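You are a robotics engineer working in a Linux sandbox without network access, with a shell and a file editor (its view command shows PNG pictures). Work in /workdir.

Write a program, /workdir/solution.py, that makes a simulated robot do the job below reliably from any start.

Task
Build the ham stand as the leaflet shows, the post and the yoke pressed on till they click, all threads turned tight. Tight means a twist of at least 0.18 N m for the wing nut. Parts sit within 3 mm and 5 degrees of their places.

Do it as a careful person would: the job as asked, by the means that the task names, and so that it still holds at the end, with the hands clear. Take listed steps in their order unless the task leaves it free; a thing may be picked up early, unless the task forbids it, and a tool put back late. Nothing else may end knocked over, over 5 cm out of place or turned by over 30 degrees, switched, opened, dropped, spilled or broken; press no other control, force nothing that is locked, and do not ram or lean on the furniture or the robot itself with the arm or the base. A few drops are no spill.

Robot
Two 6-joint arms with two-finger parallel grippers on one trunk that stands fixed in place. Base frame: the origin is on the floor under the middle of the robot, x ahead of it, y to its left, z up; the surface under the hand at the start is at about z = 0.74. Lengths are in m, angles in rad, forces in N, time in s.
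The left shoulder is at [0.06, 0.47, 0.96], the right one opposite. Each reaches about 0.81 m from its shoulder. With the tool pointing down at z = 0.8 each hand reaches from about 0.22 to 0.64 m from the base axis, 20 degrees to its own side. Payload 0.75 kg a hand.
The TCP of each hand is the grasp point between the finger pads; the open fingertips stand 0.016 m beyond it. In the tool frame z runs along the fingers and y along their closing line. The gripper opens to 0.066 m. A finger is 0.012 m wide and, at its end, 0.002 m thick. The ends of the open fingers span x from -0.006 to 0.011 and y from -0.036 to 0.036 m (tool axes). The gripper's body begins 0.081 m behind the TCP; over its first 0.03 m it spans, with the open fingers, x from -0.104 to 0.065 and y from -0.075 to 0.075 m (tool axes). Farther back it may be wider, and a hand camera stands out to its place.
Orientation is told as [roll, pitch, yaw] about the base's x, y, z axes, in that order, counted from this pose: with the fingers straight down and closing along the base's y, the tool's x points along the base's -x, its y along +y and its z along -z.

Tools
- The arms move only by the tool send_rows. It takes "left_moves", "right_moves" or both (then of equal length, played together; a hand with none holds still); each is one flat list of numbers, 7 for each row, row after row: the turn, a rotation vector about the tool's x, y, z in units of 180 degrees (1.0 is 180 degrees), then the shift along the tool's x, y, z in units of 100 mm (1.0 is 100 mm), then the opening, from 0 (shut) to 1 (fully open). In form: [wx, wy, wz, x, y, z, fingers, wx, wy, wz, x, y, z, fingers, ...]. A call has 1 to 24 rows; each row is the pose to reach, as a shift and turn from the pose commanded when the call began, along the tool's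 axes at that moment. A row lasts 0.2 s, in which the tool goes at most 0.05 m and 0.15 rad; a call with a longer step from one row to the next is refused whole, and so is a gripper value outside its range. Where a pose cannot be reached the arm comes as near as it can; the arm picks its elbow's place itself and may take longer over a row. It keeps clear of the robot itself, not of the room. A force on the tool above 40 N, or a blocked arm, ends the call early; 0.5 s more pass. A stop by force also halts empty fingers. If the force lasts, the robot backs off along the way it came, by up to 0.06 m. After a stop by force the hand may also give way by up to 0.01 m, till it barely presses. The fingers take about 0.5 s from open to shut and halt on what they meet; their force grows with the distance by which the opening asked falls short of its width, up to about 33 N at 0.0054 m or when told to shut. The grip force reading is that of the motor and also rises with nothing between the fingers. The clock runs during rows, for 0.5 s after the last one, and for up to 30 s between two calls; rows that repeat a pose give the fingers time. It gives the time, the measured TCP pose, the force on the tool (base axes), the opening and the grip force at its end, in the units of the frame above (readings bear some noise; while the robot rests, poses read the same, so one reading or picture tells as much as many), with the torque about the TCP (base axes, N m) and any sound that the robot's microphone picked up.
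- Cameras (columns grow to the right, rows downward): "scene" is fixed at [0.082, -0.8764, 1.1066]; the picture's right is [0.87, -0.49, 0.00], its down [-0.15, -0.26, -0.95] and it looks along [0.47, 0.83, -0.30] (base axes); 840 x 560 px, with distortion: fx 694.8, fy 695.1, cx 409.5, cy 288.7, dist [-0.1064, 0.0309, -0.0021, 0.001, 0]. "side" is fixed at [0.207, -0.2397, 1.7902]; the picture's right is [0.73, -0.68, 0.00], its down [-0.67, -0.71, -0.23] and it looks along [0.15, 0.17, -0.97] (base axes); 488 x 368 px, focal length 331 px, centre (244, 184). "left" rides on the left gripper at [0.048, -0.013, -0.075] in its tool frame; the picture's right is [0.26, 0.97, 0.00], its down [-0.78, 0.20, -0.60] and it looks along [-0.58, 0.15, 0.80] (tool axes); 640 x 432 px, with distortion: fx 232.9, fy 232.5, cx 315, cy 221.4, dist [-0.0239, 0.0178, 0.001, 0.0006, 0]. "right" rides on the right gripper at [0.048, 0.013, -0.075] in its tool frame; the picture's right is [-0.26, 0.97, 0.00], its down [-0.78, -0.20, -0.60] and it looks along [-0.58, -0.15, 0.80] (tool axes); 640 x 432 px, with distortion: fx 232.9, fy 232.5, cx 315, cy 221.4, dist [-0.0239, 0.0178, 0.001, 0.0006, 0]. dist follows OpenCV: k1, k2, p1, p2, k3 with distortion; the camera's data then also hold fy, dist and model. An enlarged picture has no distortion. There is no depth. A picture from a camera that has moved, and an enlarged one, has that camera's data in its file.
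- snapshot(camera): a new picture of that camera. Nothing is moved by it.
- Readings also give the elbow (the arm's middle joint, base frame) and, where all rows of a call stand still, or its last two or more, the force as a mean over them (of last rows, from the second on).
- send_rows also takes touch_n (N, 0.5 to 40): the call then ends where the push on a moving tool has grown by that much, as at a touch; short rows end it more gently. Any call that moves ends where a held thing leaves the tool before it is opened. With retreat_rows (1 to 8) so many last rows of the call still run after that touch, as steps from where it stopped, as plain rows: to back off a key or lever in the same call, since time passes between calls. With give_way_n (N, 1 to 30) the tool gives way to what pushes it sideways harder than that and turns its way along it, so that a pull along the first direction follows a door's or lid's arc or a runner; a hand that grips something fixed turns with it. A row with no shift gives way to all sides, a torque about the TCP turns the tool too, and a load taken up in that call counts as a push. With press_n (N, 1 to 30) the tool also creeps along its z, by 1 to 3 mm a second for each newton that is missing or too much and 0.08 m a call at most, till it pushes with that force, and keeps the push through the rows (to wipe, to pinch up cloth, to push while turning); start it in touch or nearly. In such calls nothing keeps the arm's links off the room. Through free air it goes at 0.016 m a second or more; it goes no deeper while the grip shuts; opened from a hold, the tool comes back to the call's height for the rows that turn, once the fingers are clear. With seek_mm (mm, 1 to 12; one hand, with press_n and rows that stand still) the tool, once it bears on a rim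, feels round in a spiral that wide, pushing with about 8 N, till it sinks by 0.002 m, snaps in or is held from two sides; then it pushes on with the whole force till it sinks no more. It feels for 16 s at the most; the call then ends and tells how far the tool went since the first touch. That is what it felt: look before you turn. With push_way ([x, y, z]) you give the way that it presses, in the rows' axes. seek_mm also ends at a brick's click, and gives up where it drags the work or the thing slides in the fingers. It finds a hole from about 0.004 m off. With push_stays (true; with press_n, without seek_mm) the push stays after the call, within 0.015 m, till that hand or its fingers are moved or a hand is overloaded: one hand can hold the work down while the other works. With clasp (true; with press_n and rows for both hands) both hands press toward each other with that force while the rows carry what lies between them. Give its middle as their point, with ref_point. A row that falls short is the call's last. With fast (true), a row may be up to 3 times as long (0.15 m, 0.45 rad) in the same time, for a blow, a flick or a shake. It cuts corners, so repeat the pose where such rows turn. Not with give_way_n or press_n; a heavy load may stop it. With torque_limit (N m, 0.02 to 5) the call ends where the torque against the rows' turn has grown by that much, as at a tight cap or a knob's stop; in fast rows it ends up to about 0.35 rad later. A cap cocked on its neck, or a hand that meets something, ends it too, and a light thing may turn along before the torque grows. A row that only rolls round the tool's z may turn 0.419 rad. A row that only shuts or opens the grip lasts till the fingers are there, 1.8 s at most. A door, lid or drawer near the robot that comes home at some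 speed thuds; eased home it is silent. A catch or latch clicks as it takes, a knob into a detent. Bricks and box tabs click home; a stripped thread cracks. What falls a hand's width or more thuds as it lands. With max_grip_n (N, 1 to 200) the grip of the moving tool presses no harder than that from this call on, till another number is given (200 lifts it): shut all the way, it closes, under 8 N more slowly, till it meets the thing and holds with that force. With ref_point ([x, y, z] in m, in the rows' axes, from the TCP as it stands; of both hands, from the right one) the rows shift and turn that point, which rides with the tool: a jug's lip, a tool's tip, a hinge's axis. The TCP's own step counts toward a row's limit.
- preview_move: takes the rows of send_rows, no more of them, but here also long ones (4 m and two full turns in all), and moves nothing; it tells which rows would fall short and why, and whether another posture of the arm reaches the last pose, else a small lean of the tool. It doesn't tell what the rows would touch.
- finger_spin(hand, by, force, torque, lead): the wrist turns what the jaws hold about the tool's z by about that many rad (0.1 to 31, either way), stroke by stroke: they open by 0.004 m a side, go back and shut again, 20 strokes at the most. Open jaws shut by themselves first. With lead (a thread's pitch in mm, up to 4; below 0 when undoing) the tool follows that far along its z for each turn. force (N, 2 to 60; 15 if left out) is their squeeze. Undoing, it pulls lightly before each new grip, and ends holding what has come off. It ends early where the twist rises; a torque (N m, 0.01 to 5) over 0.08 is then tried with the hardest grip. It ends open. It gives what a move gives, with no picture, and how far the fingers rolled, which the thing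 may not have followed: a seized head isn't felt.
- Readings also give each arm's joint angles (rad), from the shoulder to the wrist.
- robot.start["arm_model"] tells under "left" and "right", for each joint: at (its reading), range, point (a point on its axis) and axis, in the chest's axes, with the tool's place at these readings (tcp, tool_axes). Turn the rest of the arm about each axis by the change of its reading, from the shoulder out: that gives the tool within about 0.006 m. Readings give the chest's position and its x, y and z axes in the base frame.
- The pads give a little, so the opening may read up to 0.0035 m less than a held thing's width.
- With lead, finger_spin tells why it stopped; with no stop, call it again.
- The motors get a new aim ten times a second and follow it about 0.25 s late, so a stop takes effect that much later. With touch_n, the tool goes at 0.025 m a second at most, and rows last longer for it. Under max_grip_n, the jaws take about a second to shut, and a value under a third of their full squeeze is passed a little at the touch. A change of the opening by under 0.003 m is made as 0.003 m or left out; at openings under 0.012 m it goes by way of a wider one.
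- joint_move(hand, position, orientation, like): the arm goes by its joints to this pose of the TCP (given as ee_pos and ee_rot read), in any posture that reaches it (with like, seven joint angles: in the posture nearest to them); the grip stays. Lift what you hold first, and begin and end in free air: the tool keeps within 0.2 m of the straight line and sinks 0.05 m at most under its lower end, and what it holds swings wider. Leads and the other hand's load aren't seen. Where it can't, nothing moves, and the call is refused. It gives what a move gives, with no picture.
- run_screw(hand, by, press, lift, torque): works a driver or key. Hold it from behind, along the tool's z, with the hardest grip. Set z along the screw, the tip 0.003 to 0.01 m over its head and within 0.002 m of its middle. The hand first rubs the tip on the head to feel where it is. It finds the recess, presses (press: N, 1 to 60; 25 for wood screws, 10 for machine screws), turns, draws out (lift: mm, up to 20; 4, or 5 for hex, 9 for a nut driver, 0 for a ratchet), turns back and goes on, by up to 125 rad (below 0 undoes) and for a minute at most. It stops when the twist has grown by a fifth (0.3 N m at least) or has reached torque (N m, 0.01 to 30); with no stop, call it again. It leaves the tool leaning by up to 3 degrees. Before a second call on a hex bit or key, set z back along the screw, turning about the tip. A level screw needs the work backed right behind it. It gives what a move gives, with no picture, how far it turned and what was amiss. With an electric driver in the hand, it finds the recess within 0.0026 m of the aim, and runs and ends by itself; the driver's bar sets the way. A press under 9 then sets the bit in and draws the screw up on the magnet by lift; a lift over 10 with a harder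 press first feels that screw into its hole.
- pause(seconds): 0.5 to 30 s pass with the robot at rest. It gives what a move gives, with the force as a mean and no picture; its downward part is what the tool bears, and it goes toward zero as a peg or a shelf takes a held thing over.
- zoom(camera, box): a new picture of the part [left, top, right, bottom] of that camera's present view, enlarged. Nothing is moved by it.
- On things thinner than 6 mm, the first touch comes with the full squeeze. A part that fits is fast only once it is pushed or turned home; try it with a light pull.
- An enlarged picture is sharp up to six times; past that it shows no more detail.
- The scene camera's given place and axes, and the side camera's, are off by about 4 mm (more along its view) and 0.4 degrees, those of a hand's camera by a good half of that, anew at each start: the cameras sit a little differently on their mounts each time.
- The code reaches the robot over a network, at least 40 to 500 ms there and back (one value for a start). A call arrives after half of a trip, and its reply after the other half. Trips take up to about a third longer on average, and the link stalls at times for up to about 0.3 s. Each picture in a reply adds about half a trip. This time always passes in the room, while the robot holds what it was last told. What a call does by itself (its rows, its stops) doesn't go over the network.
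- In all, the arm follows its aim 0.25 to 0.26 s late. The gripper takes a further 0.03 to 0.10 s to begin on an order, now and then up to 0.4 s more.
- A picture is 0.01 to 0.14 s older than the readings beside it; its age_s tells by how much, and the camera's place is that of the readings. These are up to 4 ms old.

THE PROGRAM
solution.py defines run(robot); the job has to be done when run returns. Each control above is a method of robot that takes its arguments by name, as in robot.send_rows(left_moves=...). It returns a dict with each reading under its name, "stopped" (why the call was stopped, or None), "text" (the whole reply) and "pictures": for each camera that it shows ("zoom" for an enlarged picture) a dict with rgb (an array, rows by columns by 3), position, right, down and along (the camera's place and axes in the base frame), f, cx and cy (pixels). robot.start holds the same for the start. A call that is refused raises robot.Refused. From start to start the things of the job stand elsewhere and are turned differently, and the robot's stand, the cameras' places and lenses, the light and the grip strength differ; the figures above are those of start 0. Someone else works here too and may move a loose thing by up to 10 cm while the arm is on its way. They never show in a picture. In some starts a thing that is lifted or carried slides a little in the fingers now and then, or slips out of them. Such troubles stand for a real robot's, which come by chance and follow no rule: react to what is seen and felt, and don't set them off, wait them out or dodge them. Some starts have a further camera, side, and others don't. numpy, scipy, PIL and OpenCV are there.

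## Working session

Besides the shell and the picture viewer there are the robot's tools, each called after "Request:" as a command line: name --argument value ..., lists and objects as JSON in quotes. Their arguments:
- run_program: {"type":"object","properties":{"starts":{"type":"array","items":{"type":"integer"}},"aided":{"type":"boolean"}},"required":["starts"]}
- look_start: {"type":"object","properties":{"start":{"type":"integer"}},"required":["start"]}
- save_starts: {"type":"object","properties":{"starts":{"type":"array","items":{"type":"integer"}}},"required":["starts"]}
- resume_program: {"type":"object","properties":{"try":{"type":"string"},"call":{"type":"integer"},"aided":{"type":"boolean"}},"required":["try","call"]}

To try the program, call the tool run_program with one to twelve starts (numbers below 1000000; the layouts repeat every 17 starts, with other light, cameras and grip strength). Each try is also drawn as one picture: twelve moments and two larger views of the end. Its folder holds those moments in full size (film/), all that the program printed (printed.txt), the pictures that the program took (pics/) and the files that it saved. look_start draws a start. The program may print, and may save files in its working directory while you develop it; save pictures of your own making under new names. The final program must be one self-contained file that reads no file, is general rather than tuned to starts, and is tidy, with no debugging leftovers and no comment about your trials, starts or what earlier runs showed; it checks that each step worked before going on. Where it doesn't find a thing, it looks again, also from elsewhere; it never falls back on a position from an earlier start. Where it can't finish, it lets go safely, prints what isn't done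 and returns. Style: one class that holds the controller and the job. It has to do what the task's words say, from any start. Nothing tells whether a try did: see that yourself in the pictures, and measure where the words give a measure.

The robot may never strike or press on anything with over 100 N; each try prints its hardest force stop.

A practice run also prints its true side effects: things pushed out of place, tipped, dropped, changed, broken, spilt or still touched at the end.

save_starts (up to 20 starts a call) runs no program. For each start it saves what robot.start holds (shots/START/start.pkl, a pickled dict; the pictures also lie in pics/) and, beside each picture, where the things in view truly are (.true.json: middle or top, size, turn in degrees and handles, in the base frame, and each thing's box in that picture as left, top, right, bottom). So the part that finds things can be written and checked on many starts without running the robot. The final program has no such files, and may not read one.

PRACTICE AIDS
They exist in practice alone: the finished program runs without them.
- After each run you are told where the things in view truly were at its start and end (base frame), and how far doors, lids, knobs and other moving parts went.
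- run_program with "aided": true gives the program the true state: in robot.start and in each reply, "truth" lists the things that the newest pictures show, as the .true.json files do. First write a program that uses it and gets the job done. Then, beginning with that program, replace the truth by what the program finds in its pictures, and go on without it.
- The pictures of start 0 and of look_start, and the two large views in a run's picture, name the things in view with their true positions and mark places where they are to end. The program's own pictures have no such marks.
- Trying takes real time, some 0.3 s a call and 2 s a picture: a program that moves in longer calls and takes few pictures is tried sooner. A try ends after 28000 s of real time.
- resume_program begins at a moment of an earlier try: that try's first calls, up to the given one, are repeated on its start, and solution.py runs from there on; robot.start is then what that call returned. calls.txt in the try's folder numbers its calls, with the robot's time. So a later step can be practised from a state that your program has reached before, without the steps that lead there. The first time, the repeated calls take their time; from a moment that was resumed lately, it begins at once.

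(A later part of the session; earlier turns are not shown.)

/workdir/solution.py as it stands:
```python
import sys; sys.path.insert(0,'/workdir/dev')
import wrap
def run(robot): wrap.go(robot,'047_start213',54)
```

```bash
cd /workdir; cat src/f_handle.py
```

```text
    # ------------------------------------------------------------ handling

    @staticmethod
    def station(arm, x, y, z, yaw, lean, roll):
        side = SIDES[arm.name]
        return shift((x, side * y, z)) @ turn(Z, -side * yaw) @ turn(Y, -lean) @ turn(X, side * roll) @ DOWN

    def retire(self, *arms):
        for arm in arms:
            T = self.station(arm, *AT_REST)
            if norm(offset(self.pose(arm.tool), T)[:3]) > 0.03:
                self.travel(arm, T, FULL_OPENING)

    def look(self, camera, *things, around=None):
        """Measures things in one picture, enlarged around some points or around the first thing."""
        view = self.take(camera, self.corners(things[0]) if around is None else around)
        return [self.measure(view, thing) for thing in things]

    def confirm(self, arm, thing, around=None, least=SEEN):
        """Measures a thing from the hand. If it doesn't show, it is lost or the arm is not where it seems to be."""
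        scores = self.look(arm.camera, thing, *[self.board] * bool(thing.seat), around=around)
        if max(score or 0 for score in scores) < least:
            thing.found = False
            self.P[arm.at, arm.at] += np.diag(ARM_ERRORS ** 2) * (0.2 if thing is self.board else 0.02)
            raise RuntimeError(f'the {thing.name} is not where it was')

    def reach(self, thing, leg):
        """Brings the open fingers to a hold on a thing, steering by the hand's camera."""
        arm, hold = leg.arm, leg.hold
        least, thing.sought = SEEN if thing.sought or thing.seat else SURE, False

        def around():
            return apply(self.pose(thing) @ hold, box(*[(-60, 60)] * 3) * MM) if thing is self.board else None

        self.retire(*(other for other in self.arms if other is not arm and not other.leg))
        for _ in range(2):
            target = self.pose(thing) @ hold
            self.travel(arm, backed(target, APPROACH), leg.opening)
            self.confirm(arm, thing, around(), least)
            if norm(offset(target, self.pose(thing) @ hold) / spread(15, 12)) < 1:
                break
        arm.leg = leg
        self.glide(arm, backed(self.pose(thing) @ hold, 0.02))
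        self.confirm(arm, thing, around())
        self.glide(arm, backed(self.pose(thing) @ hold, 0.001), 0.005)
        for _ in range(2):
            self.look(arm.camera, thing, around=around())
            target = self.pose(thing) @ hold
            if not self.trim(arm, target, target[:3, 3], COARSE):
                break

    def grip(self, arm):
        self.set_fingers(arm, 0)
        return abs(arm.gap - arm.leg.width) < 5 * MM

    def let_go(self, arm):
        self.relax(arm)
        self.set_fingers(arm, arm.leg.opening)
        arm.held = None
        self.refresh(arm)

    def back_off(self, arm):
        arm.leg = None
        self.glide(arm, backed(self.pose(arm.tool), APPROACH), whole=False)

    def pick(self, thing, leg):
        """Takes a part and lifts it."""
        arm = leg.arm
        if arm.held is thing:
            return
        thing.doubts[leg.index] += 2
        self.reach(thing, leg)
        if leg.dip:
            low = raised(self.pose(arm.tool), -leg.dip)
            self.push(arm, low, 3, low[:3, 3])
        if not self.grip(arm):
            thing.found = False
            raise RuntimeError(f'the fingers missed the {thing.name}')
        thing.doubts[leg.index] -= 2
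        tool = self.pose(arm.tool)
        error = offset(np.eye(4), inv(tool) @ self.pose(thing) @ leg.hold) * [1, 0, 1, 0, 1, 0]
        self.put(thing, arm.tool, tool @ nudge(np.eye(4), error) @ inv(leg.hold), IN_HAND, 1)
        arm.held = thing
        self.lift(arm, LIFT)
        self.check_hold(arm)

    def check_hold(self, arm):
        if arm.gap < arm.leg.width - 5 * MM:
            raise RuntimeError(f'the {arm.held.name} slipped out')
        if (self.look(arm.camera, arm.held)[0] or 0) < SEEN:
            self.loosen(arm.held, 8 * IN_HAND)
            self.look(arm.camera, arm.held)

    @staticmethod
    def is_askew(arm):
        return norm(offset(inv(arm.leg.hold), arm.held.T)[3:]) > ASKEW

    @staticmethod
    def setting(thing, leg, height):
        """The tool's pose for setting a part down; one that has turned far in the fingers is levelled in part only."""
        twist = offset(leg.goal @ inv(thing.T), leg.goal @ leg.hold)[3:]
        T = nudge(leg.goal, np.r_[0, 0, 0, twist * (1 - ASKEW / max(norm(twist), ASKEW))])
        lowest, level = (apply(pose, thing.model.corners)[:, 2].min() for pose in (T, leg.goal))
        return raised(T, height + level - lowest) @ inv(thing.T)

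    def set_down(self, thing, leg):
        """Puts the held part down on the table or on the board."""
        arm = leg.arm
        support = self.board if apply(leg.goal, thing.model.corners)[:, 2].min() > TABLE + 0.012 else None
        self.travel(arm, self.setting(thing, leg, LIFT))
        self.check_hold(arm)
        view = self.take(arm.camera)
        for other in self.things:
            if other.found and not other.fast and other is not thing:
                self.measure(view, other)
        self.glide(arm, self.setting(thing, leg, 0.008))
        self.glide(arm, self.setting(thing, leg, -0.003), 0.003)
        error = offset(leg.goal, self.pose(thing)) * [1, 1, 0, 0, 0, 1]
        self.let_go(arm)
        self.put(thing, support, nudge(leg.goal, error), ON_SUPPORT, 3)
        self.back_off(arm)
        thing.found, thing.sought = not self.lies_oddly(thing), True
        if thing.found:
            self.confirm(arm, thing)

    def drag(self, thing, leg):
        """Draws a part along by pressing lightly on its top."""
        arm = leg.arm
        self.reach(thing, leg)
        here = self.pose(arm.tool)
        low = raised(self.pose(thing) @ leg.hold, -0.01)
        self.follow((arm, self.joints_at(arm, np.r_[between(here, low, 4), between(low, shift(leg.way) @ low, 12)])))
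        self.put(thing, thing.parent, shift(leg.way) @ self.pose(thing), thing.slack, 1)
        self.back_off(arm)

    def off_seat(self, thing, goal):
        """How a part lies off its goal, in the board's axes."""
        return offset(goal, inv(self.pose(self.board)) @ self.pose(thing))

    def study(self, arm, seat):
        """Measures the held part against what it goes on."""
        place = apply(self.pose(self.board) @ seat.T, box(*[(-55, 55)] * 2, (-10, 20)) * MM)
        self.look(arm.camera, arm.held, self.board, around=np.r_[self.corners(arm.held), place])

    def over(self, arm, goal, height, aside=0):
        """The pose of the tool that has the held part at some height over its goal."""
        return self.pose(self.board) @ shift(height * UP + aside) @ goal @ inv(arm.held.T)

    def foot(self, part):
        return apply(self.pose(part), part.model.corners[:, 2].min() * UP)

    def aim(self, arm, goal, height, aside=0):
        return self.trim(arm, self.over(arm, goal, height, aside), self.foot(arm.held), FINE)

    def bear_down(self, arm, goal, height, force):
        T = self.over(arm, goal, height)
        self.push(arm, T, force, (T @ arm.held.T)[:3, 3])

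    def height_over(self, arm, seat, goal):
        self.study(arm, seat)
        return self.off_seat(arm.held, goal)[Z]

    def peck(self, arm, seat, goal, aside):
        """Lowers the held part a little, and tells whether it has begun to go on."""
        for reach in (0.0045, 0.007):
            self.circle_down(arm, self.over(arm, goal, seat.depth - reach, aside), self.foot(arm.held))
            sunk = seat.depth - self.height_over(arm, seat, goal)
            lean = np.degrees(norm(self.off_seat(arm.held, goal)[3:5]))
            if lean > 5 or not 0.001 < sunk < 0.003:
                break
        return sunk > 0.003 and lean < 12

    def start_thread(self, arm, seat, goal, aside):
        """Turns the held nut on its stud under a light push, and tells whether it then withstands a light pull."""
        self.circle_down(arm, self.over(arm, goal, seat.depth - 0.003, aside), self.foot(arm.held))
        if self.height_over(arm, seat, goal) > seat.depth - 0.0003:
            self.bear_down(arm, goal, seat.depth - 0.002, 2)
        if self.roll(arm, STROKE + 1, 0):
            raise RuntimeError('the nut jams')
        self.lift(arm, 0.004)
        if self.height_over(arm, seat, goal) < seat.depth + 0.0005:
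            return True
        self.roll(arm, -STROKE, 0)
        return False

    def engage(self, arm, seat, goal):
        """Brings the held part over its seat and tries, a little aside if need be, until it has begun to go on."""
        self.travel(arm, self.over(arm, goal, seat.depth + LIFT, seat.sideways))
        self.check_hold(arm)
        self.confirm(arm, self.board)
        self.study(arm, seat)
        self.glide(arm, self.over(arm, goal, seat.depth + 0.006, seat.sideways), 0.008)
        if seat.sideways.any():
            self.study(arm, seat)
            self.glide(arm, self.over(arm, goal, seat.depth + 0.005, 0.05 * seat.sideways), 0.005)
        for attempt in range(6):
            aside = min(attempt // 2, 1) * 0.0012 * np.array([np.cos(2.4 * attempt), np.sin(2.4 * attempt), 0])
            for _ in range(2):
                self.study(arm, seat)
                if self.is_askew(arm):
                    raise RuntimeError(f'the {arm.held.name} has turned in the fingers')
                if not self.aim(arm, goal, seat.depth + 0.003, aside):
                    break
            if (self.start_thread if seat.fastening == 'thread' else self.peck)(arm, seat, goal, aside):
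                return
            self.lift(arm, seat.depth + 0.005 - self.off_seat(arm.held, goal)[Z])
        raise RuntimeError(f'the {arm.held.name} does not go on')

    def sink(self, arm, seat, goal):
        """Pushes the held part right down, or at least down to where it has to click."""
        for force in (3, 10, 16):
            self.bear_down(arm, goal, 0, force)
            self.relax(arm)
            height = self.height_over(arm, seat, goal)
            if self.clicked if seat.fastening else height < 0.0015:
                return
        if height > (0.005 if seat.fastening else 0.0025):
            raise RuntimeError(f'the {arm.held.name} sticks on the way')

    def insert(self, thing, leg):
        """Puts the held part on its seat and lets go."""
        arm, seat, goal = leg.arm, leg.seat, inv(self.pose(self.board)) @ leg.goal
        self.clicked = False
        if seat.fastening == 'thread':
            self.engage(arm, seat, goal @ turn(Z, self.joints_at(arm, leg.goal @ leg.hold)[5] + STROKE))
        else:
            self.engage(arm, seat, goal)
            self.sink(arm, seat, goal)
        T = self.pose(thing)
        self.let_go(arm)
        thing.seat = seat
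        self.put(thing, self.board, T, ANY_WAY, 1)
        self.back_off(arm)
        if seat.fastening == 'thread':
            self.centre(thing, seat.depth - STARTED)
        elif self.clicked or not seat.fastening:
            self.settle(thing, arm.camera)

    def centre(self, thing, height):
        """Notes that a part is on its seat, at some height; only one that can swivel keeps its heading."""
        seat, turned = thing.seat, heading(thing.T)
        turned = turned if seat.play[5] > np.radians(1) else np.pi * round(turned / np.pi)
        self.put(thing, self.board, self.pose(self.board) @ raised(seat.T, height) @ turn(Z, turned), seat.play, 1)

    def check_seat(self, thing, camera):
        """Makes sure that a part is at its place; one that is not has to be put on again."""
        self.set_fast(thing, False)
        thing.found = (self.look(camera, self.board, thing, around=self.corners(thing))[1] or 0) > SEEN
        if not thing.found:
            self.find(thing)
        if not thing.seat:
            raise RuntimeError(f'the {thing.name} has left its place')
        errors = np.array([self.off_seat(thing, thing.seat.T @ S) for S in PARTS[thing.name].symmetries])
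        errors[:, 5] *= thing.name not in ('ring', 'nut')
        if abs(errors / spread(2.5, 3.5)).max(1).min() > 1:
            thing.seat = thing.seat if thing.seat.fastening else None
            raise RuntimeError(f'the {thing.name} sits askew')
        self.set_fast(thing, True)

    def set_fast(self, thing, fast):
        thing.fast = fast
        mounted = [(part.model, part.T) for part in self.things if part.fast]
        self.assembly = joined([(self.board.model, UPRIGHT)] + mounted)

    def settle(self, thing, camera):
        """Notes that a part is home, on the strength of its click or else of a look."""
        self.centre(thing, 0)
        if self.clicked and thing.seat.fastening == 'click':
            self.set_fast(thing, True)
        else:
            self.check_seat(thing, camera)

    def press_home(self, thing):
        """Presses on a part's top with the shut fingers, harder and harder, until it clicks."""
        leg = self.fastening_hold(thing, 0.0)
        arm, self.clicked = leg.arm, False
        self.reach(thing, leg)
        tip = apply(self.pose(arm.tool), FINGER_END * MM)
        self.push(arm, raised(self.pose(thing) @ leg.hold, -0.003), 3, tip)
        for force in (14, 20, 26, 30, 33, 33):
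            if not self.clicked:
                self.press(arm, force, tip)
        self.relax(arm)
        self.back_off(arm)
        self.settle(thing, arm.camera if self.clicked else self.camera_on(thing))

    def twist(self, arm):
        return self.reply[arm.name + '_ft_torque'][Z]

    def tighten(self, nut):
        """Runs a nut down by half turns of its hub; once it turns hard, goes on in small steps till it is tight."""
        leg = self.fastening_hold(nut, CLEAR_OF_WINGS)
        arm, friction = leg.arm, []
        self.reach(nut, leg)
        for _ in range(18):
            self.set_fingers(arm, 0)
            if abs(arm.gap - ON_HUB) > 2.5 * MM:
                self.loosen(nut, 3 * nut.slack)
                raise RuntimeError('the fingers missed the nut')
            before, tight = arm.q[5], False
            stopped = self.roll(arm, STROKE, 0, torque_limit=0.15)
            if not stopped:
                friction.append(self.twist(arm))
            while stopped and not tight and arm.command[5] < STROKE + 1 and arm.gap > 0.01:
                self.roll(arm, arm.command[5] + 0.025, 0)
                tight = self.twist(arm) > TIGHT + np.median(friction or [0.2])
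            turned, after = (arm.q[5] - before) * (arm.gap > 0.01), arm.q[5]
            nut.T = nut.T @ turn(Z, -turned)
            self.centre(nut, max(0, self.off_seat(nut, nut.seat.T)[Z] - PITCH * turned / (2 * np.pi)))
            if stopped:
                self.set_fingers(arm, CLEAR_OF_WINGS)
                self.anchor(arm)
            if tight and self.off_seat(nut, nut.seat.T)[Z] < 0.002:
                self.back_off(arm)
                self.find_on_seat(arm.camera, nut)
                self.settle(nut, arm.camera)
                return
            self.roll(arm, after - np.pi * (after > 0), CLEAR_OF_WINGS)
            around = apply(self.pose(nut), box(*[(-50, 50)] * 3) * MM)
            if (self.look(arm.camera, self.board, nut, around=around)[1] or 0) < SURE:
                if not self.find_on_seat(arm.camera, nut):
                    nut.found = False
                    raise RuntimeError('the nut does not show on its stud')
            T = min(self.pose(nut) @ nut.seat.holds, key=lambda T: abs(self.joints_at(arm, T)[5] + STROKE))
            if abs(self.joints_at(arm, T)[5] - arm.q[5]) > 0.3:
                self.roll(arm, self.joints_at(arm, T)[5], CLEAR_OF_WINGS)
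            self.trim(arm, T, T[:3, 3], spread((1.2, 1.2, 1.5), (2, 2, 10)))
        raise RuntimeError('the nut does not get tight')

    def slide(self, path):
        """Slides the board along a path by those of its handles that are within reach."""
        handles = [handle for handle in self.handles_for(path, self.room(self.board)) if handle.cost < np.inf]
        for handle in handles:
            self.reach(self.board, handle)
        for handle in handles:
            if not self.grip(handle.arm):
                raise RuntimeError('the fingers missed the board')
        start = self.pose(self.board)
        moves = between(start, path[-1], int(norm((path[-1] - start)[:3, 3]) / 0.008) + 3) @ inv(start)
        tools = [self.pose(handle.arm.tool) for handle in handles]
        try:
            self.follow(*((handle.arm, self.joints_at(handle.arm, moves @ T)) for handle, T in zip(handles, tools)))
        finally:
            handle, T = max(zip(handles, tools), key=lambda pair: pair[0].arm.gap)
            moved = self.pose(handle.arm.tool) @ inv(T) @ start
            self.put(self.board, None, nudge(start, offset(start, moved) * [1, 1, 0, 0, 0, 1]), ON_SUPPORT, 4)
        for handle in handles:
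            self.let_go(handle.arm)
        for handle in handles:
            self.back_off(handle.arm)
            self.confirm(handle.arm, self.board)
```

Request:
resume_program --try "047_start213" --call 54

```text
start 213: the program ran to its end; ended at 1417 s after 596 calls; force stops 0; side effects: none; picture: runs/048_start213/film.png
truly, at the start (base frame, m): ham stand board middle [0.546, -0.02, 0.764], turned 84.0 degrees; glide ring middle [0.327, 0.372, 0.744], turned -146.0 degrees; swivel cradle middle [0.599, 0.351, 0.76], turned 112.0 degrees; wooden brace middle [0.355, 0.161, 0.749], turned -124.0 degrees; clamp bar middle [0.665, -0.305, 0.747], turned -89.0 degrees; wooden post middle [0.363, -0.115, 0.754], turned -86.0 degrees; hoof yoke middle [0.428, -0.293, 0.756], turned 134.0 degrees; wing nut middle [0.463, 0.312, 0.751], turned -98.0 degrees; wing nut middle [0.592, 0.259, 0.751], turned 151.0 degrees; sealing ring middle [0.375, -0.39, 0.76], turned 90.0 degrees; star disc middle [0.46, -0.39, 0.761], turned 90.0 degrees; disc board middle [0.46, -0.39, 0.749], turned -90.0 degrees; leaflet middle [0.793, 0.155, 0.873], turned -96.0 degrees; ribbon disc middle [0.545, -0.39, 0.761], turned 90.0 degrees
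truly, at the end (base frame, m): ham stand board middle [0.409, 0.002, 0.764], turned 92.0 degrees; glide ring middle [0.412, -0.088, 0.772], turned -103.0 degrees; swivel cradle middle [0.411, -0.088, 0.797], turned 92.0 degrees; wooden brace middle [0.406, 0.099, 0.798], turned 92.0 degrees; clamp bar middle [0.404, 0.141, 0.965], turned -88.0 degrees; wooden post middle [0.405, 0.142, 0.836], turned -88.0 degrees; hoof yoke middle [0.405, 0.142, 0.944], turned -88.0 degrees; wing nut middle [0.447, 0.143, 0.984], turned -140.0 degrees; wing nut middle [0.363, 0.141, 0.984], turned -140.0 degrees; sealing ring middle [0.375, -0.39, 0.76], turned 90.0 degrees; handle knob middle [0.365, -0.52, 0.749], turned 90.0 degrees; star disc middle [0.46, -0.39, 0.761], turned 90.0 degrees; disc board middle [0.46, -0.39, 0.749], turned -90.0 degrees; folded blue t-shirt middle [0.4, 0.625, 0.771], turned -89.0 degrees; ribbon disc middle [0.545, -0.39, 0.761], turned 90.0 degrees; cross handle middle [0.37, -0.635, 0.747], turned -84.0 degrees
Mishap: the post is not where it was
The ham stand is built.
```

```bash
cd /workdir; cp dev/main.py solution.py; cp -r src src_049; cp solution.py dev/solution_049.py; head -40 solution.py; grep -nE "open\(|pickle|import " solution.py
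```

```text
"""Builds the ham stand: ring, cradle, post, brace, yoke, bar and two wing nuts, in the leaflet's order.

The parts are found by their colour and outline and measured by fitting their edges in the pictures. One Kalman filter
holds the poses of all parts and cameras together with the arms' errors, so every picture also calibrates the robot.
A planner picks arm and grasp for each part, with stops on the way where a part has to change hands or be stood up.
Lengths are in metres, except in the tables of shapes and grasps, which are in millimetres.
"""
import itertools
from types import SimpleNamespace

import cv2
import numpy as np
from numpy.linalg import inv, norm
from scipy import ndimage
from scipy.spatial import ConvexHull
from scipy.spatial.transform import Rotation

MM = 0.001
TABLE, TABLE_TONE = 0.74, (4.8, -0.16, 0.22)
X, Y, Z = 0, 1, 2
UP = np.array([0.0, 0.0, 1.0])
Bag = type('Bag', (SimpleNamespace,), dict(__eq__=object.__eq__, __ne__=object.__ne__, __hash__=object.__hash__))


# ---------------------------------------------------------------- rigid frames (4 x 4, singly or stacked)

def shift(place):
    place = np.asarray(place, float)
    T = np.tile(np.eye(4), place.shape[:-1] + (1, 1))
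    T[..., :3, 3] = place
    return T


def turn(axis, angle):
    T = shift(np.zeros(np.shape(angle) + (3,)))
    i, j = (axis + 1) % 3, (axis + 2) % 3
    T[..., i, i] = T[..., j, j] = np.cos(angle)
    T[..., j, i] = np.sin(angle)
    T[..., i, j] = -np.sin(angle)
    return T
8:import itertools
9:from types import SimpleNamespace
11:import cv2
12:import numpy as np
13:from numpy.linalg import inv, norm
14:from scipy import ndimage
15:from scipy.spatial import ConvexHull
16:from scipy.spatial.transform import Rotation
```

Request:
run_program --starts '[225,226,227,228,229,230,231,232,233,234,235,236]'

```text
start 225: the program ran to its end; ended at 1240 s after 633 calls; force stops 0; side effects: none; picture: runs/049_start225/film.png
truly, at the start (base frame, m): ham stand board middle [0.546, 0.065, 0.764], turned -99.0 degrees; glide ring middle [0.36, 0.202, 0.744], turned -178.0 degrees; swivel cradle middle [0.401, 0.407, 0.76], turned -104.0 degrees; wooden brace middle [0.351, 0.065, 0.749], turned -88.0 degrees; clamp bar middle [0.372, -0.259, 0.747], turned -100.0 degrees; wooden post middle [0.342, -0.075, 0.754], turned -94.0 degrees; hoof yoke middle [0.662, -0.274, 0.756], turned 95.0 degrees; wing nut middle [0.349, 0.299, 0.751], turned -158.0 degrees; wing nut middle [0.402, 0.327, 0.751], turned -79.0 degrees; folded blue t-shirt middle [0.4, 0.575, 0.771], turned -89.0 degrees; folded white t-shirt middle [0.41, 0.579, 0.75], turned -91.0 degrees; sealing ring middle [0.375, -0.44, 0.76], turned 90.0 degrees
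truly, at the end (base frame, m): ham stand board middle [0.434, 0.031, 0.764], turned -114.0 degrees; glide ring middle [0.471, 0.113, 0.772], turned 66.0 degrees; swivel cradle middle [0.469, 0.114, 0.797], turned -114.0 degrees; wooden brace middle [0.394, -0.058, 0.798], turned -113.0 degrees; clamp bar middle [0.376, -0.097, 0.965], turned -114.0 degrees; wooden post middle [0.377, -0.097, 0.836], turned 66.0 degrees; hoof yoke middle [0.377, -0.097, 0.944], turned -114.0 degrees; wing nut middle [0.339, -0.08, 0.984], turned 136.0 degrees; wing nut middle [0.415, -0.114, 0.984], turned 162.0 degrees; sealing ring middle [0.375, -0.44, 0.76], turned 90.0 degrees; star disc middle [0.46, -0.44, 0.761], turned 90.0 degrees; folded blue t-shirt middle [0.4, 0.575, 0.771], turned -89.0 degrees; handle knob middle [0.365, -0.57, 0.749], turned 90.0 degrees; disc board middle [0.46, -0.44, 0.749], turned -90.0 degrees; folded white t-shirt middle [0.41, 0.579, 0.75], turned -91.0 degrees; ribbon disc middle [0.545, -0.44, 0.761], turned 90.0 degrees
Mishap: the post is not where it was
The ham stand is built.

start 226: the program ran to its end; ended at 1197 s after 587 calls; force stops 0; side effects: none; picture: runs/049_start226/film.png
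truly, at the start (base frame, m): ham stand board middle [0.56, 0.042, 0.764], turned -85.0 degrees; glide ring middle [0.528, 0.321, 0.744], turned -22.0 degrees; swivel cradle middle [0.395, 0.358, 0.76], turned 127.0 degrees; wooden brace middle [0.354, 0.044, 0.749], turned -117.0 degrees; clamp bar middle [0.386, -0.29, 0.747], turned -69.0 degrees; wooden post middle [0.356, -0.132, 0.754], turned -86.0 degrees; hoof yoke middle [0.589, -0.272, 0.756], turned -103.0 degrees; wing nut middle [0.335, 0.26, 0.751], turned 162.0 degrees; wing nut middle [0.535, 0.406, 0.751], turned -141.0 degrees; sealing ring middle [0.375, -0.44, 0.76], turned 90.0 degrees; star disc middle [0.46, -0.44, 0.761], turned 90.0 degrees; disc board middle [0.46, -0.44, 0.749], turned -90.0 degrees
truly, at the end (base frame, m): ham stand board middle [0.411, 0.017, 0.764], turned -101.0 degrees; glide ring middle [0.429, 0.105, 0.772], turned -125.0 degrees; swivel cradle middle [0.429, 0.105, 0.797], turned 79.0 degrees; wooden brace middle [0.393, -0.078, 0.798], turned -101.0 degrees; clamp bar middle [0.385, -0.12, 0.965], turned -101.0 degrees; wooden post middle [0.385, -0.12, 0.836], turned 79.0 degrees; hoof yoke middle [0.385, -0.12, 0.944], turned -101.0 degrees; wing nut middle [0.343, -0.112, 0.984], turned 109.0 degrees; wing nut middle [0.426, -0.129, 0.984], turned 119.0 degrees; sealing ring middle [0.375, -0.44, 0.76], turned 90.0 degrees; star disc middle [0.46, -0.44, 0.761], turned 90.0 degrees; folded blue t-shirt middle [0.4, 0.575, 0.771], turned -89.0 degrees; handle knob middle [0.365, -0.57, 0.749], turned 90.0 degrees; disc board middle [0.46, -0.44, 0.749], turned -90.0 degrees; folded white t-shirt middle [0.41, 0.58, 0.75], turned -91.0 degrees; ribbon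 disc middle [0.545, -0.44, 0.761], turned 90.0 degrees
Mishap: the yoke is not where it was
The ham stand is built.

start 227: the program ran to its end; ended at 1352 s after 707 calls; force stops 1, the hardest at 40 N; side effects: none; picture: runs/049_start227/film.png
truly, at the start (base frame, m): ham stand board middle [0.624, 0.088, 0.764], turned -89.0 degrees; glide ring middle [0.654, 0.423, 0.744], turned -36.0 degrees; swivel cradle middle [0.523, 0.362, 0.76], turned -63.0 degrees; wooden brace middle [0.428, 0.104, 0.749], turned -114.0 degrees; clamp bar middle [0.388, -0.113, 0.747], turned -34.0 degrees; wooden post middle [0.486, -0.073, 0.754], turned -93.0 degrees; hoof yoke middle [0.598, -0.248, 0.756], turned -172.0 degrees; wing nut middle [0.48, 0.254, 0.751], turned 123.0 degrees; wing nut middle [0.53, 0.452, 0.751], turned -108.0 degrees; sealing ring middle [0.475, -0.39, 0.76], turned 90.0 degrees; folded blue t-shirt middle [0.5, 0.625, 0.771], turned -89.0 degrees
truly, at the end (base frame, m): ham stand board middle [0.439, -0.137, 0.764], turned -91.0 degrees; glide ring middle [0.441, -0.047, 0.772], turned -50.0 degrees; swivel cradle middle [0.441, -0.047, 0.797], turned -90.0 degrees; wooden brace middle [0.438, -0.234, 0.798], turned -91.0 degrees; clamp bar middle [0.437, -0.277, 0.965], turned -91.0 degrees; wooden post middle [0.437, -0.277, 0.836], turned 90.0 degrees; hoof yoke middle [0.437, -0.277, 0.944], turned -91.0 degrees; wing nut middle [0.395, -0.276, 0.984], turned 110.0 degrees; wing nut middle [0.479, -0.278, 0.984], turned -51.0 degrees; sealing ring middle [0.475, -0.39, 0.76], turned 90.0 degrees; handle knob middle [0.465, -0.52, 0.749], turned 90.0 degrees; star disc middle [0.56, -0.39, 0.761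], turned 90.0 degrees; folded blue t-shirt middle [0.5, 0.625, 0.771], turned -89.0 degrees; disc board middle [0.56, -0.39, 0.749], turned -90.0 degrees; cross handle middle [0.47, -0.635, 0.747], turned -84.0 degrees; folded white t-shirt middle [0.51, 0.629, 0.75], turned -91.0 degrees
Mishap: the nut is not where it was
Mishap: a push was stopped: stopped in row 13 (right hand): the force on the tool passed its limit at 40 N (the readings are from after the stop); the commanded pose is now the measured one
Mishap: the nut has turned in the fingers
The ham stand is built.

start 228: the program ran to its end; ended at 1157 s after 629 calls; force stops 0; side effects: none; picture: runs/049_start228/film.png
truly, at the start (base frame, m): ham stand board middle [0.588, -0.108, 0.764], turned -83.0 degrees; glide ring middle [0.537, 0.186, 0.744], turned 70.0 degrees; swivel cradle middle [0.402, 0.114, 0.76], turned 158.0 degrees; wooden brace middle [0.415, -0.047, 0.749], turned -87.0 degrees; clamp bar middle [0.387, -0.368, 0.747], turned -33.0 degrees; wooden post middle [0.397, -0.185, 0.754], turned -82.0 degrees; hoof yoke middle [0.677, -0.412, 0.756], turned -88.0 degrees; wing nut middle [0.419, 0.2, 0.751], turned 175.0 degrees; wing nut middle [0.414, 0.326, 0.751], turned 163.0 degrees; sealing ring middle [0.425, -0.54, 0.76], turned 90.0 degrees; star disc middle [0.51, -0.54, 0.761], turned 90.0 degrees; disc board middle [0.51, -0.54, 0.749], turned -90.0 degrees
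truly, at the end (base frame, m): ham stand board middle [0.43, -0.076, 0.764], turned -85.0 degrees; glide ring middle [0.422, 0.014, 0.772], turned 179.0 degrees; swivel cradle middle [0.423, 0.014, 0.797], turned 94.0 degrees; wooden brace middle [0.439, -0.173, 0.798], turned -85.0 degrees; clamp bar middle [0.441, -0.217, 0.965], turned 95.0 degrees; wooden post middle [0.442, -0.216, 0.836], turned 95.0 degrees; hoof yoke middle [0.442, -0.216, 0.944], turned -85.0 degrees; wing nut middle [0.4, -0.22, 0.984], turned -61.0 degrees; wing nut middle [0.484, -0.212, 0.984], turned -96.0 degrees; folded blue t-shirt middle [0.45, 0.475, 0.771], turned -89.0 degrees; sealing ring middle [0.425, -0.54, 0.76], turned 90.0 degrees; folded white t-shirt middle [0.46, 0.48, 0.75], turned -91.0 degrees; star disc middle [0.51, -0.54, 0.761], turned 90.0 degrees; disc board middle [0.51, -0.54, 0.749], turned -90.0 degrees; handle knob middle [0.415, -0.67, 0.749], turned 90.0 degrees; ribbon disc middle [0.595, -0.54, 0.761], turned 90.0 degrees
Mishap: the cradle is not where it was
Mishap: a move was stopped: stopped in row 11 (left hand): the held thing left the tool; the commanded pose is now the measured one
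Mishap: the yoke is not where it was
The ham stand is built.

start 229: the program ran to its end; ended at 1190 s after 656 calls; force stops 0; side effects: none; picture: runs/049_start229/film.png
truly, at the start (base frame, m): ham stand board middle [0.593, 0.103, 0.764], turned -91.0 degrees; glide ring middle [0.494, 0.458, 0.744], turned 21.0 degrees; swivel cradle middle [0.382, 0.23, 0.76], turned -106.0 degrees; wooden brace middle [0.399, 0.142, 0.749], turned -81.0 degrees; clamp bar middle [0.636, -0.25, 0.747], turned 3.0 degrees; wooden post middle [0.364, -0.052, 0.754], turned -104.0 degrees; hoof yoke middle [0.524, -0.185, 0.756], turned -143.0 degrees; wing nut middle [0.453, 0.374, 0.751], turned -98.0 degrees; wing nut middle [0.379, 0.373, 0.751], turned -82.0 degrees; folded blue t-shirt middle [0.45, 0.625, 0.771], turned -89.0 degrees
truly, at the end (base frame, m): ham stand board middle [0.42, -0.134, 0.764], turned -99.0 degrees; glide ring middle [0.434, -0.045, 0.772], turned -151.0 degrees; swivel cradle middle [0.434, -0.046, 0.797], turned 81.0 degrees; wooden brace middle [0.405, -0.23, 0.798], turned -99.0 degrees; clamp bar middle [0.4, -0.273, 0.965], turned -99.0 degrees; wooden post middle [0.399, -0.272, 0.836], turned 81.0 degrees; hoof yoke middle [0.399, -0.272, 0.944], turned -99.0 degrees; wing nut middle [0.441, -0.279, 0.984], turned -87.0 degrees; wing nut middle [0.358, -0.266, 0.984], turned 153.0 degrees; sealing ring middle [0.425, -0.39, 0.76], turned 90.0 degrees; handle knob middle [0.415, -0.52, 0.749], turned 90.0 degrees; star disc middle [0.51, -0.39, 0.761], turned 90.0 degrees; disc board middle [0.51, -0.39, 0.749], turned -90.0 degrees; folded blue t-shirt middle [0.45, 0.625, 0.771], turned -89.0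 degrees; cross handle middle [0.42, -0.635, 0.747], turned -84.0 degrees; folded white t-shirt middle [0.46, 0.63, 0.75], turned -91.0 degrees
Mishap: the post is not where it was
Mishap: the yoke is not where it was
Mishap: the bar is not where it was
The ham stand is built.

start 230: the program ran to its end; ended at 1474 s after 693 calls; force stops 0; side effects: none; picture: runs/049_start230/film.png
truly, at the start (base frame, m): ham stand board middle [0.546, -0.02, 0.764], turned 84.0 degrees; glide ring middle [0.327, 0.372, 0.744], turned -146.0 degrees; swivel cradle middle [0.599, 0.351, 0.76], turned 112.0 degrees; wooden brace middle [0.356, 0.161, 0.749], turned -124.0 degrees; clamp bar middle [0.665, -0.305, 0.747], turned -89.0 degrees; wooden post middle [0.363, -0.116, 0.754], turned -86.0 degrees; hoof yoke middle [0.428, -0.293, 0.756], turned 134.0 degrees; wing nut middle [0.463, 0.312, 0.751], turned -98.0 degrees; wing nut middle [0.592, 0.259, 0.751], turned 151.0 degrees; sealing ring middle [0.375, -0.39, 0.76], turned 90.0 degrees; star disc middle [0.46, -0.39, 0.761], turned 90.0 degrees; disc board middle [0.46, -0.39, 0.749], turned -90.0 degrees; ribbon disc middle [0.545, -0.39, 0.761], turned 90.0 degrees
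truly, at the end (base frame, m): ham stand board middle [0.469, 0.051, 0.764], turned 98.0 degrees; glide ring middle [0.481, -0.038, 0.772], turned 72.0 degrees; swivel cradle middle [0.481, -0.038, 0.797], turned -82.0 degrees; wooden brace middle [0.456, 0.147, 0.798], turned 98.0 degrees; clamp bar middle [0.449, 0.189, 0.965], turned -82.0 degrees; wooden post middle [0.45, 0.189, 0.836], turned -83.0 degrees; hoof yoke middle [0.45, 0.189, 0.944], turned -83.0 degrees; wing nut middle [0.491, 0.194, 0.984], turned -132.0 degrees; wing nut middle [0.408, 0.184, 0.984], turned -152.0 degrees; sealing ring middle [0.375, -0.39, 0.76], turned 90.0 degrees; handle knob middle [0.365, -0.52, 0.749], turned 90.0 degrees; star disc middle [0.46, -0.39, 0.761], turned 90.0 degrees; disc board middle [0.46, -0.39, 0.749], turned -90.0 degrees; folded blue t-shirt middle [0.4, 0.625, 0.771], turned -89.0 degrees; ribbon disc middle [0.545, -0.39, 0.761], turned 90.0 degrees; folded white t-shirt middle [0.41, 0.629, 0.75], turned -91.0 degrees
Mishap: a move was stopped: stopped in row 7 (right hand): the held thing left the tool; the commanded pose is now the measured one
Mishap: a move was stopped: stopped in row 16 (right hand): the held thing left the tool; the commanded pose is now the measured one
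Mishap: a move was stopped: stopped in row 5 (right hand): the held thing left the tool; the commanded pose is now the measured one
The ham stand is built.

start 231: the program ran to its end; ended at 1240 s after 667 calls; force stops 0; side effects: none; picture: runs/049_start231/film.png
truly, at the start (base frame, m): ham stand board middle [0.585, 0.056, 0.764], turned -88.0 degrees; glide ring middle [0.354, 0.212, 0.744], turned -171.0 degrees; swivel cradle middle [0.376, 0.397, 0.76], turned -176.0 degrees; wooden brace middle [0.43, 0.124, 0.749], turned -96.0 degrees; clamp bar middle [0.406, -0.289, 0.747], turned -120.0 degrees; wooden post middle [0.437, -0.018, 0.754], turned -103.0 degrees; hoof yoke middle [0.555, -0.203, 0.756], turned 87.0 degrees; wing nut middle [0.496, 0.431, 0.751], turned -74.0 degrees; wing nut middle [0.456, 0.27, 0.751], turned 88.0 degrees
truly, at the end (base frame, m): ham stand board middle [0.414, 0.004, 0.764], turned -96.0 degrees; glide ring middle [0.425, 0.093, 0.772], turned 105.0 degrees; swivel cradle middle [0.424, 0.094, 0.797], turned -96.0 degrees; wooden brace middle [0.403, -0.094, 0.798], turned -97.0 degrees; clamp bar middle [0.397, -0.135, 0.965], turned 83.0 degrees; wooden post middle [0.398, -0.136, 0.836], turned -96.0 degrees; hoof yoke middle [0.398, -0.136, 0.944], turned -96.0 degrees; wing nut middle [0.356, -0.131, 0.984], turned 135.0 degrees; wing nut middle [0.44, -0.14, 0.984], turned 126.0 degrees; sealing ring middle [0.425, -0.39, 0.76], turned 90.0 degrees; handle knob middle [0.415, -0.52, 0.749], turned 90.0 degrees; star disc middle [0.51, -0.39, 0.761], turned 90.0 degrees; disc board middle [0.51, -0.39, 0.749], turned -90.0 degrees; folded blue t-shirt middle [0.45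, 0.625, 0.771], turned -89.0 degrees; cross handle middle [0.42, -0.635, 0.747], turned -84.0 degrees; folded white t-shirt middle [0.46, 0.63, 0.75], turned -91.0 degrees
Mishap: the yoke is not where it was
The ham stand is built.

start 232: the program ran to its end; ended at 1132 s after 603 calls; force stops 0; side effects: none; picture: runs/049_start232/film.png
truly, at the start (base frame, m): ham stand board middle [0.564, 0.075, 0.764], turned -94.0 degrees; glide ring middle [0.311, 0.4, 0.744], turned -161.0 degrees; swivel cradle middle [0.606, 0.349, 0.76], turned -12.0 degrees; wooden brace middle [0.367, 0.147, 0.749], turned -87.0 degrees; clamp bar middle [0.35, -0.228, 0.747], turned -91.0 degrees; wooden post middle [0.352, -0.038, 0.754], turned -116.0 degrees; hoof yoke middle [0.556, -0.211, 0.756], turned -93.0 degrees; wing nut middle [0.374, 0.398, 0.751], turned -52.0 degrees; wing nut middle [0.327, 0.255, 0.751], turned -167.0 degrees
truly, at the end (base frame, m): ham stand board middle [0.411, 0.015, 0.764], turned -102.0 degrees; glide ring middle [0.43, 0.103, 0.772], turned 64.0 degrees; swivel cradle middle [0.43, 0.102, 0.797], turned 78.0 degrees; wooden brace middle [0.391, -0.081, 0.798], turned -102.0 degrees; clamp bar middle [0.383, -0.123, 0.965], turned -102.0 degrees; wooden post middle [0.382, -0.122, 0.836], turned -102.0 degrees; hoof yoke middle [0.382, -0.122, 0.944], turned -102.0 degrees; wing nut middle [0.341, -0.113, 0.984], turned 112.0 degrees; wing nut middle [0.423, -0.131, 0.984], turned -60.0 degrees; sealing ring middle [0.375, -0.39, 0.76], turned 90.0 degrees; handle knob middle [0.365, -0.52, 0.749], turned 90.0 degrees; star disc middle [0.46, -0.39, 0.761], turned 90.0 degrees; disc board middle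 [0.46, -0.39, 0.749], turned -90.0 degrees; folded blue t-shirt middle [0.4, 0.625, 0.771], turned -89.0 degrees; cross handle middle [0.37, -0.635, 0.747], turned -84.0 degrees; ribbon disc middle [0.545, -0.39, 0.761], turned 90.0 degrees
Mishap: the yoke is not where it was
The ham stand is built.

start 233: the program ran to its end; ended at 1231 s after 693 calls; force stops 0; side effects: none; picture: runs/049_start233/film.png
truly, at the start (base frame, m): ham stand board middle [0.546, 0.18, 0.764], turned -90.0 degrees; glide ring middle [0.303, 0.301, 0.744], turned -121.0 degrees; swivel cradle middle [0.391, 0.291, 0.76], turned -4.0 degrees; wooden brace middle [0.394, 0.176, 0.749], turned -85.0 degrees; clamp bar middle [0.399, -0.231, 0.747], turned -74.0 degrees; wooden post middle [0.346, 0.027, 0.754], turned -91.0 degrees; hoof yoke middle [0.475, -0.089, 0.756], turned -77.0 degrees; wing nut middle [0.38, 0.451, 0.751], turned 25.0 degrees; wing nut middle [0.681, 0.356, 0.751], turned -178.0 degrees; sealing ring middle [0.375, -0.34, 0.76], turned 90.0 degrees; star disc middle [0.46, -0.34, 0.761], turned 90.0 degrees; disc board middle [0.46, -0.34, 0.749], turned -90.0 degrees; ribbon disc middle [0.545, -0.34, 0.761], turned 90.0 degrees; folded blue t-shirt middle [0.4, 0.675, 0.771], turned -89.0 degrees
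truly, at the end (base frame, m): ham stand board middle [0.433, 0.033, 0.764], turned -112.0 degrees; glide ring middle [0.466, 0.116, 0.772], turned -82.0 degrees; swivel cradle middle [0.466, 0.116, 0.797], turned 68.0 degrees; wooden brace middle [0.397, -0.057, 0.798], turned -111.0 degrees; clamp bar middle [0.38, -0.097, 0.965], turned -112.0 degrees; wooden post middle [0.381, -0.097, 0.836], turned -112.0 degrees; hoof yoke middle [0.381, -0.097, 0.944], turned -112.0 degrees; wing nut middle [0.342, -0.081, 0.984], turned 140.0 degrees; wing nut middle [0.42, -0.113, 0.984], turned 150.0 degrees; handle knob middle [0.365, -0.47, 0.749], turned 90.0 degrees; sealing ring middle [0.375, -0.34, 0.76], turned 90.0 degrees; star disc middle [0.46, -0.34, 0.761], turned 90.0 degrees; disc board middle [0.46, -0.34, 0.749], turned -90.0 degrees; cross handle middle [0.37, -0.585, 0.747], turned -84.0 degrees; churro press foot middle [0.495, -0.54, 0.758], turned 90.0 degrees; ribbon disc middle [0.545, -0.34, 0.761], turned 90.0 degrees
Mishap: the brace is not where it was
Mishap: the nut is not where it was
The ham stand is built.

start 234: the program ran to its end; ended at 1192 s after 620 calls; force stops 0; side effects: none; picture: runs/049_start234/film.png
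truly, at the start (base frame, m): ham stand board middle [0.538, -0.035, 0.764], turned -96.0 degrees; glide ring middle [0.494, 0.229, 0.744], turned 175.0 degrees; swivel cradle middle [0.352, 0.127, 0.76], turned -173.0 degrees; wooden brace middle [0.371, 0.023, 0.749], turned -95.0 degrees; clamp bar middle [0.439, -0.329, 0.747], turned -10.0 degrees; wooden post middle [0.363, -0.214, 0.754], turned -96.0 degrees; hoof yoke middle [0.553, -0.328, 0.756], turned 18.0 degrees; wing nut middle [0.385, 0.335, 0.751], turned 50.0 degrees; wing nut middle [0.442, 0.238, 0.751], turned -86.0 degrees; sealing ring middle [0.375, -0.49, 0.76], turned 90.0 degrees; star disc middle [0.46, -0.49, 0.761], turned 90.0 degrees; disc board middle [0.46, -0.49, 0.749], turned -90.0 degrees; ribbon disc middle [0.545, -0.49, 0.761], turned 90.0 degrees
truly, at the end (base frame, m): ham stand board middle [0.392, -0.007, 0.764], turned -104.0 degrees; glide ring middle [0.415, 0.08, 0.772], turned 62.0 degrees; swivel cradle middle [0.415, 0.08, 0.797], turned 75.0 degrees; wooden brace middle [0.368, -0.102, 0.798], turned -104.0 degrees; clamp bar middle [0.358, -0.143, 0.965], turned -104.0 degrees; wooden post middle [0.357, -0.142, 0.836], turned 76.0 degrees; hoof yoke middle [0.357, -0.142, 0.944], turned -104.0 degrees; wing nut middle [0.398, -0.153, 0.984], turned -67.0 degrees; wing nut middle [0.316, -0.132, 0.984], turned -42.0 degrees; sealing ring middle [0.375, -0.49, 0.76], turned 90.0 degrees; folded blue t-shirt middle [0.4, 0.525, 0.771], turned -89.0 degrees; folded white t-shirt middle [0.41, 0.529, 0.75], turned -91.0 degrees; star disc middle [0.46, -0.49, 0.761], turned 90.0 degrees; disc board middle [0.46, -0.49, 0.749], turned -90.0 degrees; handle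 knob middle [0.365, -0.62, 0.749], turned 90.0 degrees; ribbon disc middle [0.545, -0.49, 0.761], turned 90.0 degrees
Mishap: the brace is not where it was
The ham stand is built.

start 235: the program ran to its end; ended at 1276 s after 625 calls; force stops 0; side effects: none; picture: runs/049_start235/film.png
truly, at the start (base frame, m): ham stand board middle [0.548, 0.027, 0.764], turned -88.0 degrees; glide ring middle [0.38, 0.317, 0.744], turned 76.0 degrees; swivel cradle middle [0.578, 0.379, 0.76], turned 62.0 degrees; wooden brace middle [0.355, 0.088, 0.749], turned -98.0 degrees; clamp bar middle [0.549, -0.336, 0.747], turned -87.0 degrees; wooden post middle [0.395, -0.09, 0.754], turned -108.0 degrees; hoof yoke middle [0.664, -0.25, 0.756], turned -65.0 degrees; wing nut middle [0.392, 0.252, 0.751], turned 39.0 degrees; wing nut middle [0.482, 0.359, 0.751], turned 24.0 degrees; sealing ring middle [0.375, -0.44, 0.76], turned 90.0 degrees; star disc middle [0.46, -0.44, 0.761], turned 90.0 degrees; disc board middle [0.46, -0.44, 0.749], turned -90.0 degrees
truly, at the end (base frame, m): ham stand board middle [0.413, 0.0, 0.764], turned -96.0 degrees; glide ring middle [0.422, 0.089, 0.772], turned 10.0 degrees; swivel cradle middle [0.422, 0.09, 0.797], turned 84.0 degrees; wooden brace middle [0.403, -0.097, 0.798], turned -96.0 degrees; clamp bar middle [0.398, -0.14, 0.965], turned -96.0 degrees; wooden post middle [0.398, -0.139, 0.836], turned 84.0 degrees; hoof yoke middle [0.398, -0.139, 0.944], turned -96.0 degrees; wing nut middle [0.356, -0.135, 0.984], turned 122.0 degrees; wing nut middle [0.44, -0.144, 0.984], turned -60.0 degrees; sealing ring middle [0.375, -0.44, 0.76], turned 90.0 degrees; star disc middle [0.46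, -0.44, 0.761], turned 90.0 degrees; folded blue t-shirt middle [0.4, 0.575, 0.771], turned -89.0 degrees; handle knob middle [0.365, -0.57, 0.749], turned 90.0 degrees; disc board middle [0.46, -0.44, 0.749], turned -90.0 degrees; folded white t-shirt middle [0.41, 0.579, 0.75], turned -91.0 degrees; ribbon disc middle [0.545, -0.44, 0.761], turned 90.0 degrees
Mishap: the brace is not where it was
Mishap: a move was stopped: stopped in row 1 (right hand): the held thing left the tool; the commanded pose is now the measured one
Mishap: the nut is not where it was
The ham stand is built.

start 236: the program ran to its end; ended at 1226 s after 626 calls; force stops 0; side effects: none; picture: runs/049_start236/film.png
truly, at the start (base frame, m): ham stand board middle [0.552, 0.035, 0.764], turned -88.0 degrees; glide ring middle [0.476, 0.466, 0.744], turned 39.0 degrees; swivel cradle middle [0.597, 0.358, 0.76], turned -145.0 degrees; wooden brace middle [0.33, 0.139, 0.749], turned -113.0 degrees; clamp bar middle [0.574, -0.242, 0.747], turned 128.0 degrees; wooden post middle [0.386, -0.018, 0.754], turned -77.0 degrees; hoof yoke middle [0.371, -0.219, 0.756], turned 82.0 degrees; wing nut middle [0.501, 0.306, 0.751], turned -83.0 degrees; wing nut middle [0.337, 0.286, 0.751], turned 163.0 degrees; sealing ring middle [0.375, -0.39, 0.76], turned 90.0 degrees; star disc middle [0.46, -0.39, 0.761], turned 90.0 degrees; disc board middle [0.46, -0.39, 0.749], turned -90.0 degrees; ribbon disc middle [0.545, -0.39, 0.761], turned 90.0 degrees; leaflet middle [0.782, 0.11, 0.873], turned -95.0 degrees
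truly, at the end (base frame, m): ham stand board middle [0.377, 0.037, 0.764], turned -96.0 degrees; glide ring middle [0.386, 0.126, 0.772], turned -111.0 degrees; swivel cradle middle [0.386, 0.126, 0.797], turned 84.0 degrees; wooden brace middle [0.367, -0.061, 0.798], turned -96.0 degrees; clamp bar middle [0.363, -0.103, 0.965], turned 85.0 degrees; wooden post middle [0.363, -0.103, 0.836], turned -95.0 degrees; hoof yoke middle [0.363, -0.103, 0.944], turned -96.0 degrees; wing nut middle [0.405, -0.107, 0.984], turned 126.0 degrees; wing nut middle [0.321, -0.098, 0.984], turned 119.0 degrees; sealing ring middle [0.375, -0.39, 0.76], turned 90.0 degrees; handle knob middle [0.365, -0.52, 0.749], turned 90.0 degrees; star disc middle [0.46, -0.39, 0.761], turned 90.0 degrees; disc board middle [0.46, -0.39, 0.749], turned -90.0 degrees; folded blue t-shirt middle [0.4, 0.628, 0.771], turned -90.0 degrees; cross handle middle [0.37, -0.635, 0.747], turned -84.0 degrees; ribbon disc middle [0.545, -0.39, 0.761], turned 90.0 degrees
Mishap: the yoke is not where it was
The ham stand is built.
```

```bash
cd /workdir; ls runs/049_start227; cat runs/049_start227/printed.txt; head -5 runs/049_start227/calls.txt | cut -c1-250; grep -n -i "stopped\|40 N" runs/049_start227/calls.txt | cut -c1-220 | head -20; ls runs/049_start227/film; ls runs/049_start227/pics | tail -3
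```

```text
calls.txt
film
film.png
pics
printed.txt
solution.py
Mishap: the nut is not where it was
Mishap: a push was stopped: stopped in row 13 (right hand): the force on the tool passed its limit at 40 N (the readings are from after the stop); the commanded pose is now the measured one
Mishap: the nut has turned in the fingers
The ham stand is built.
1 1.6 s joint_move
2 2.5 s joint_move
3 6.2 s send_rows
4 6.4 s snapshot
5 7.0 s zoom
00_0s.png
01_28s.png
02_76s.png
03_123s.png
04_209s.png
05_303s.png
06_478s.png
07_662s.png
08_819s.png
09_962s.png
10_1191s.png
11_1352s.png
761_zoom.png
764_zoom.json
764_zoom.png
```

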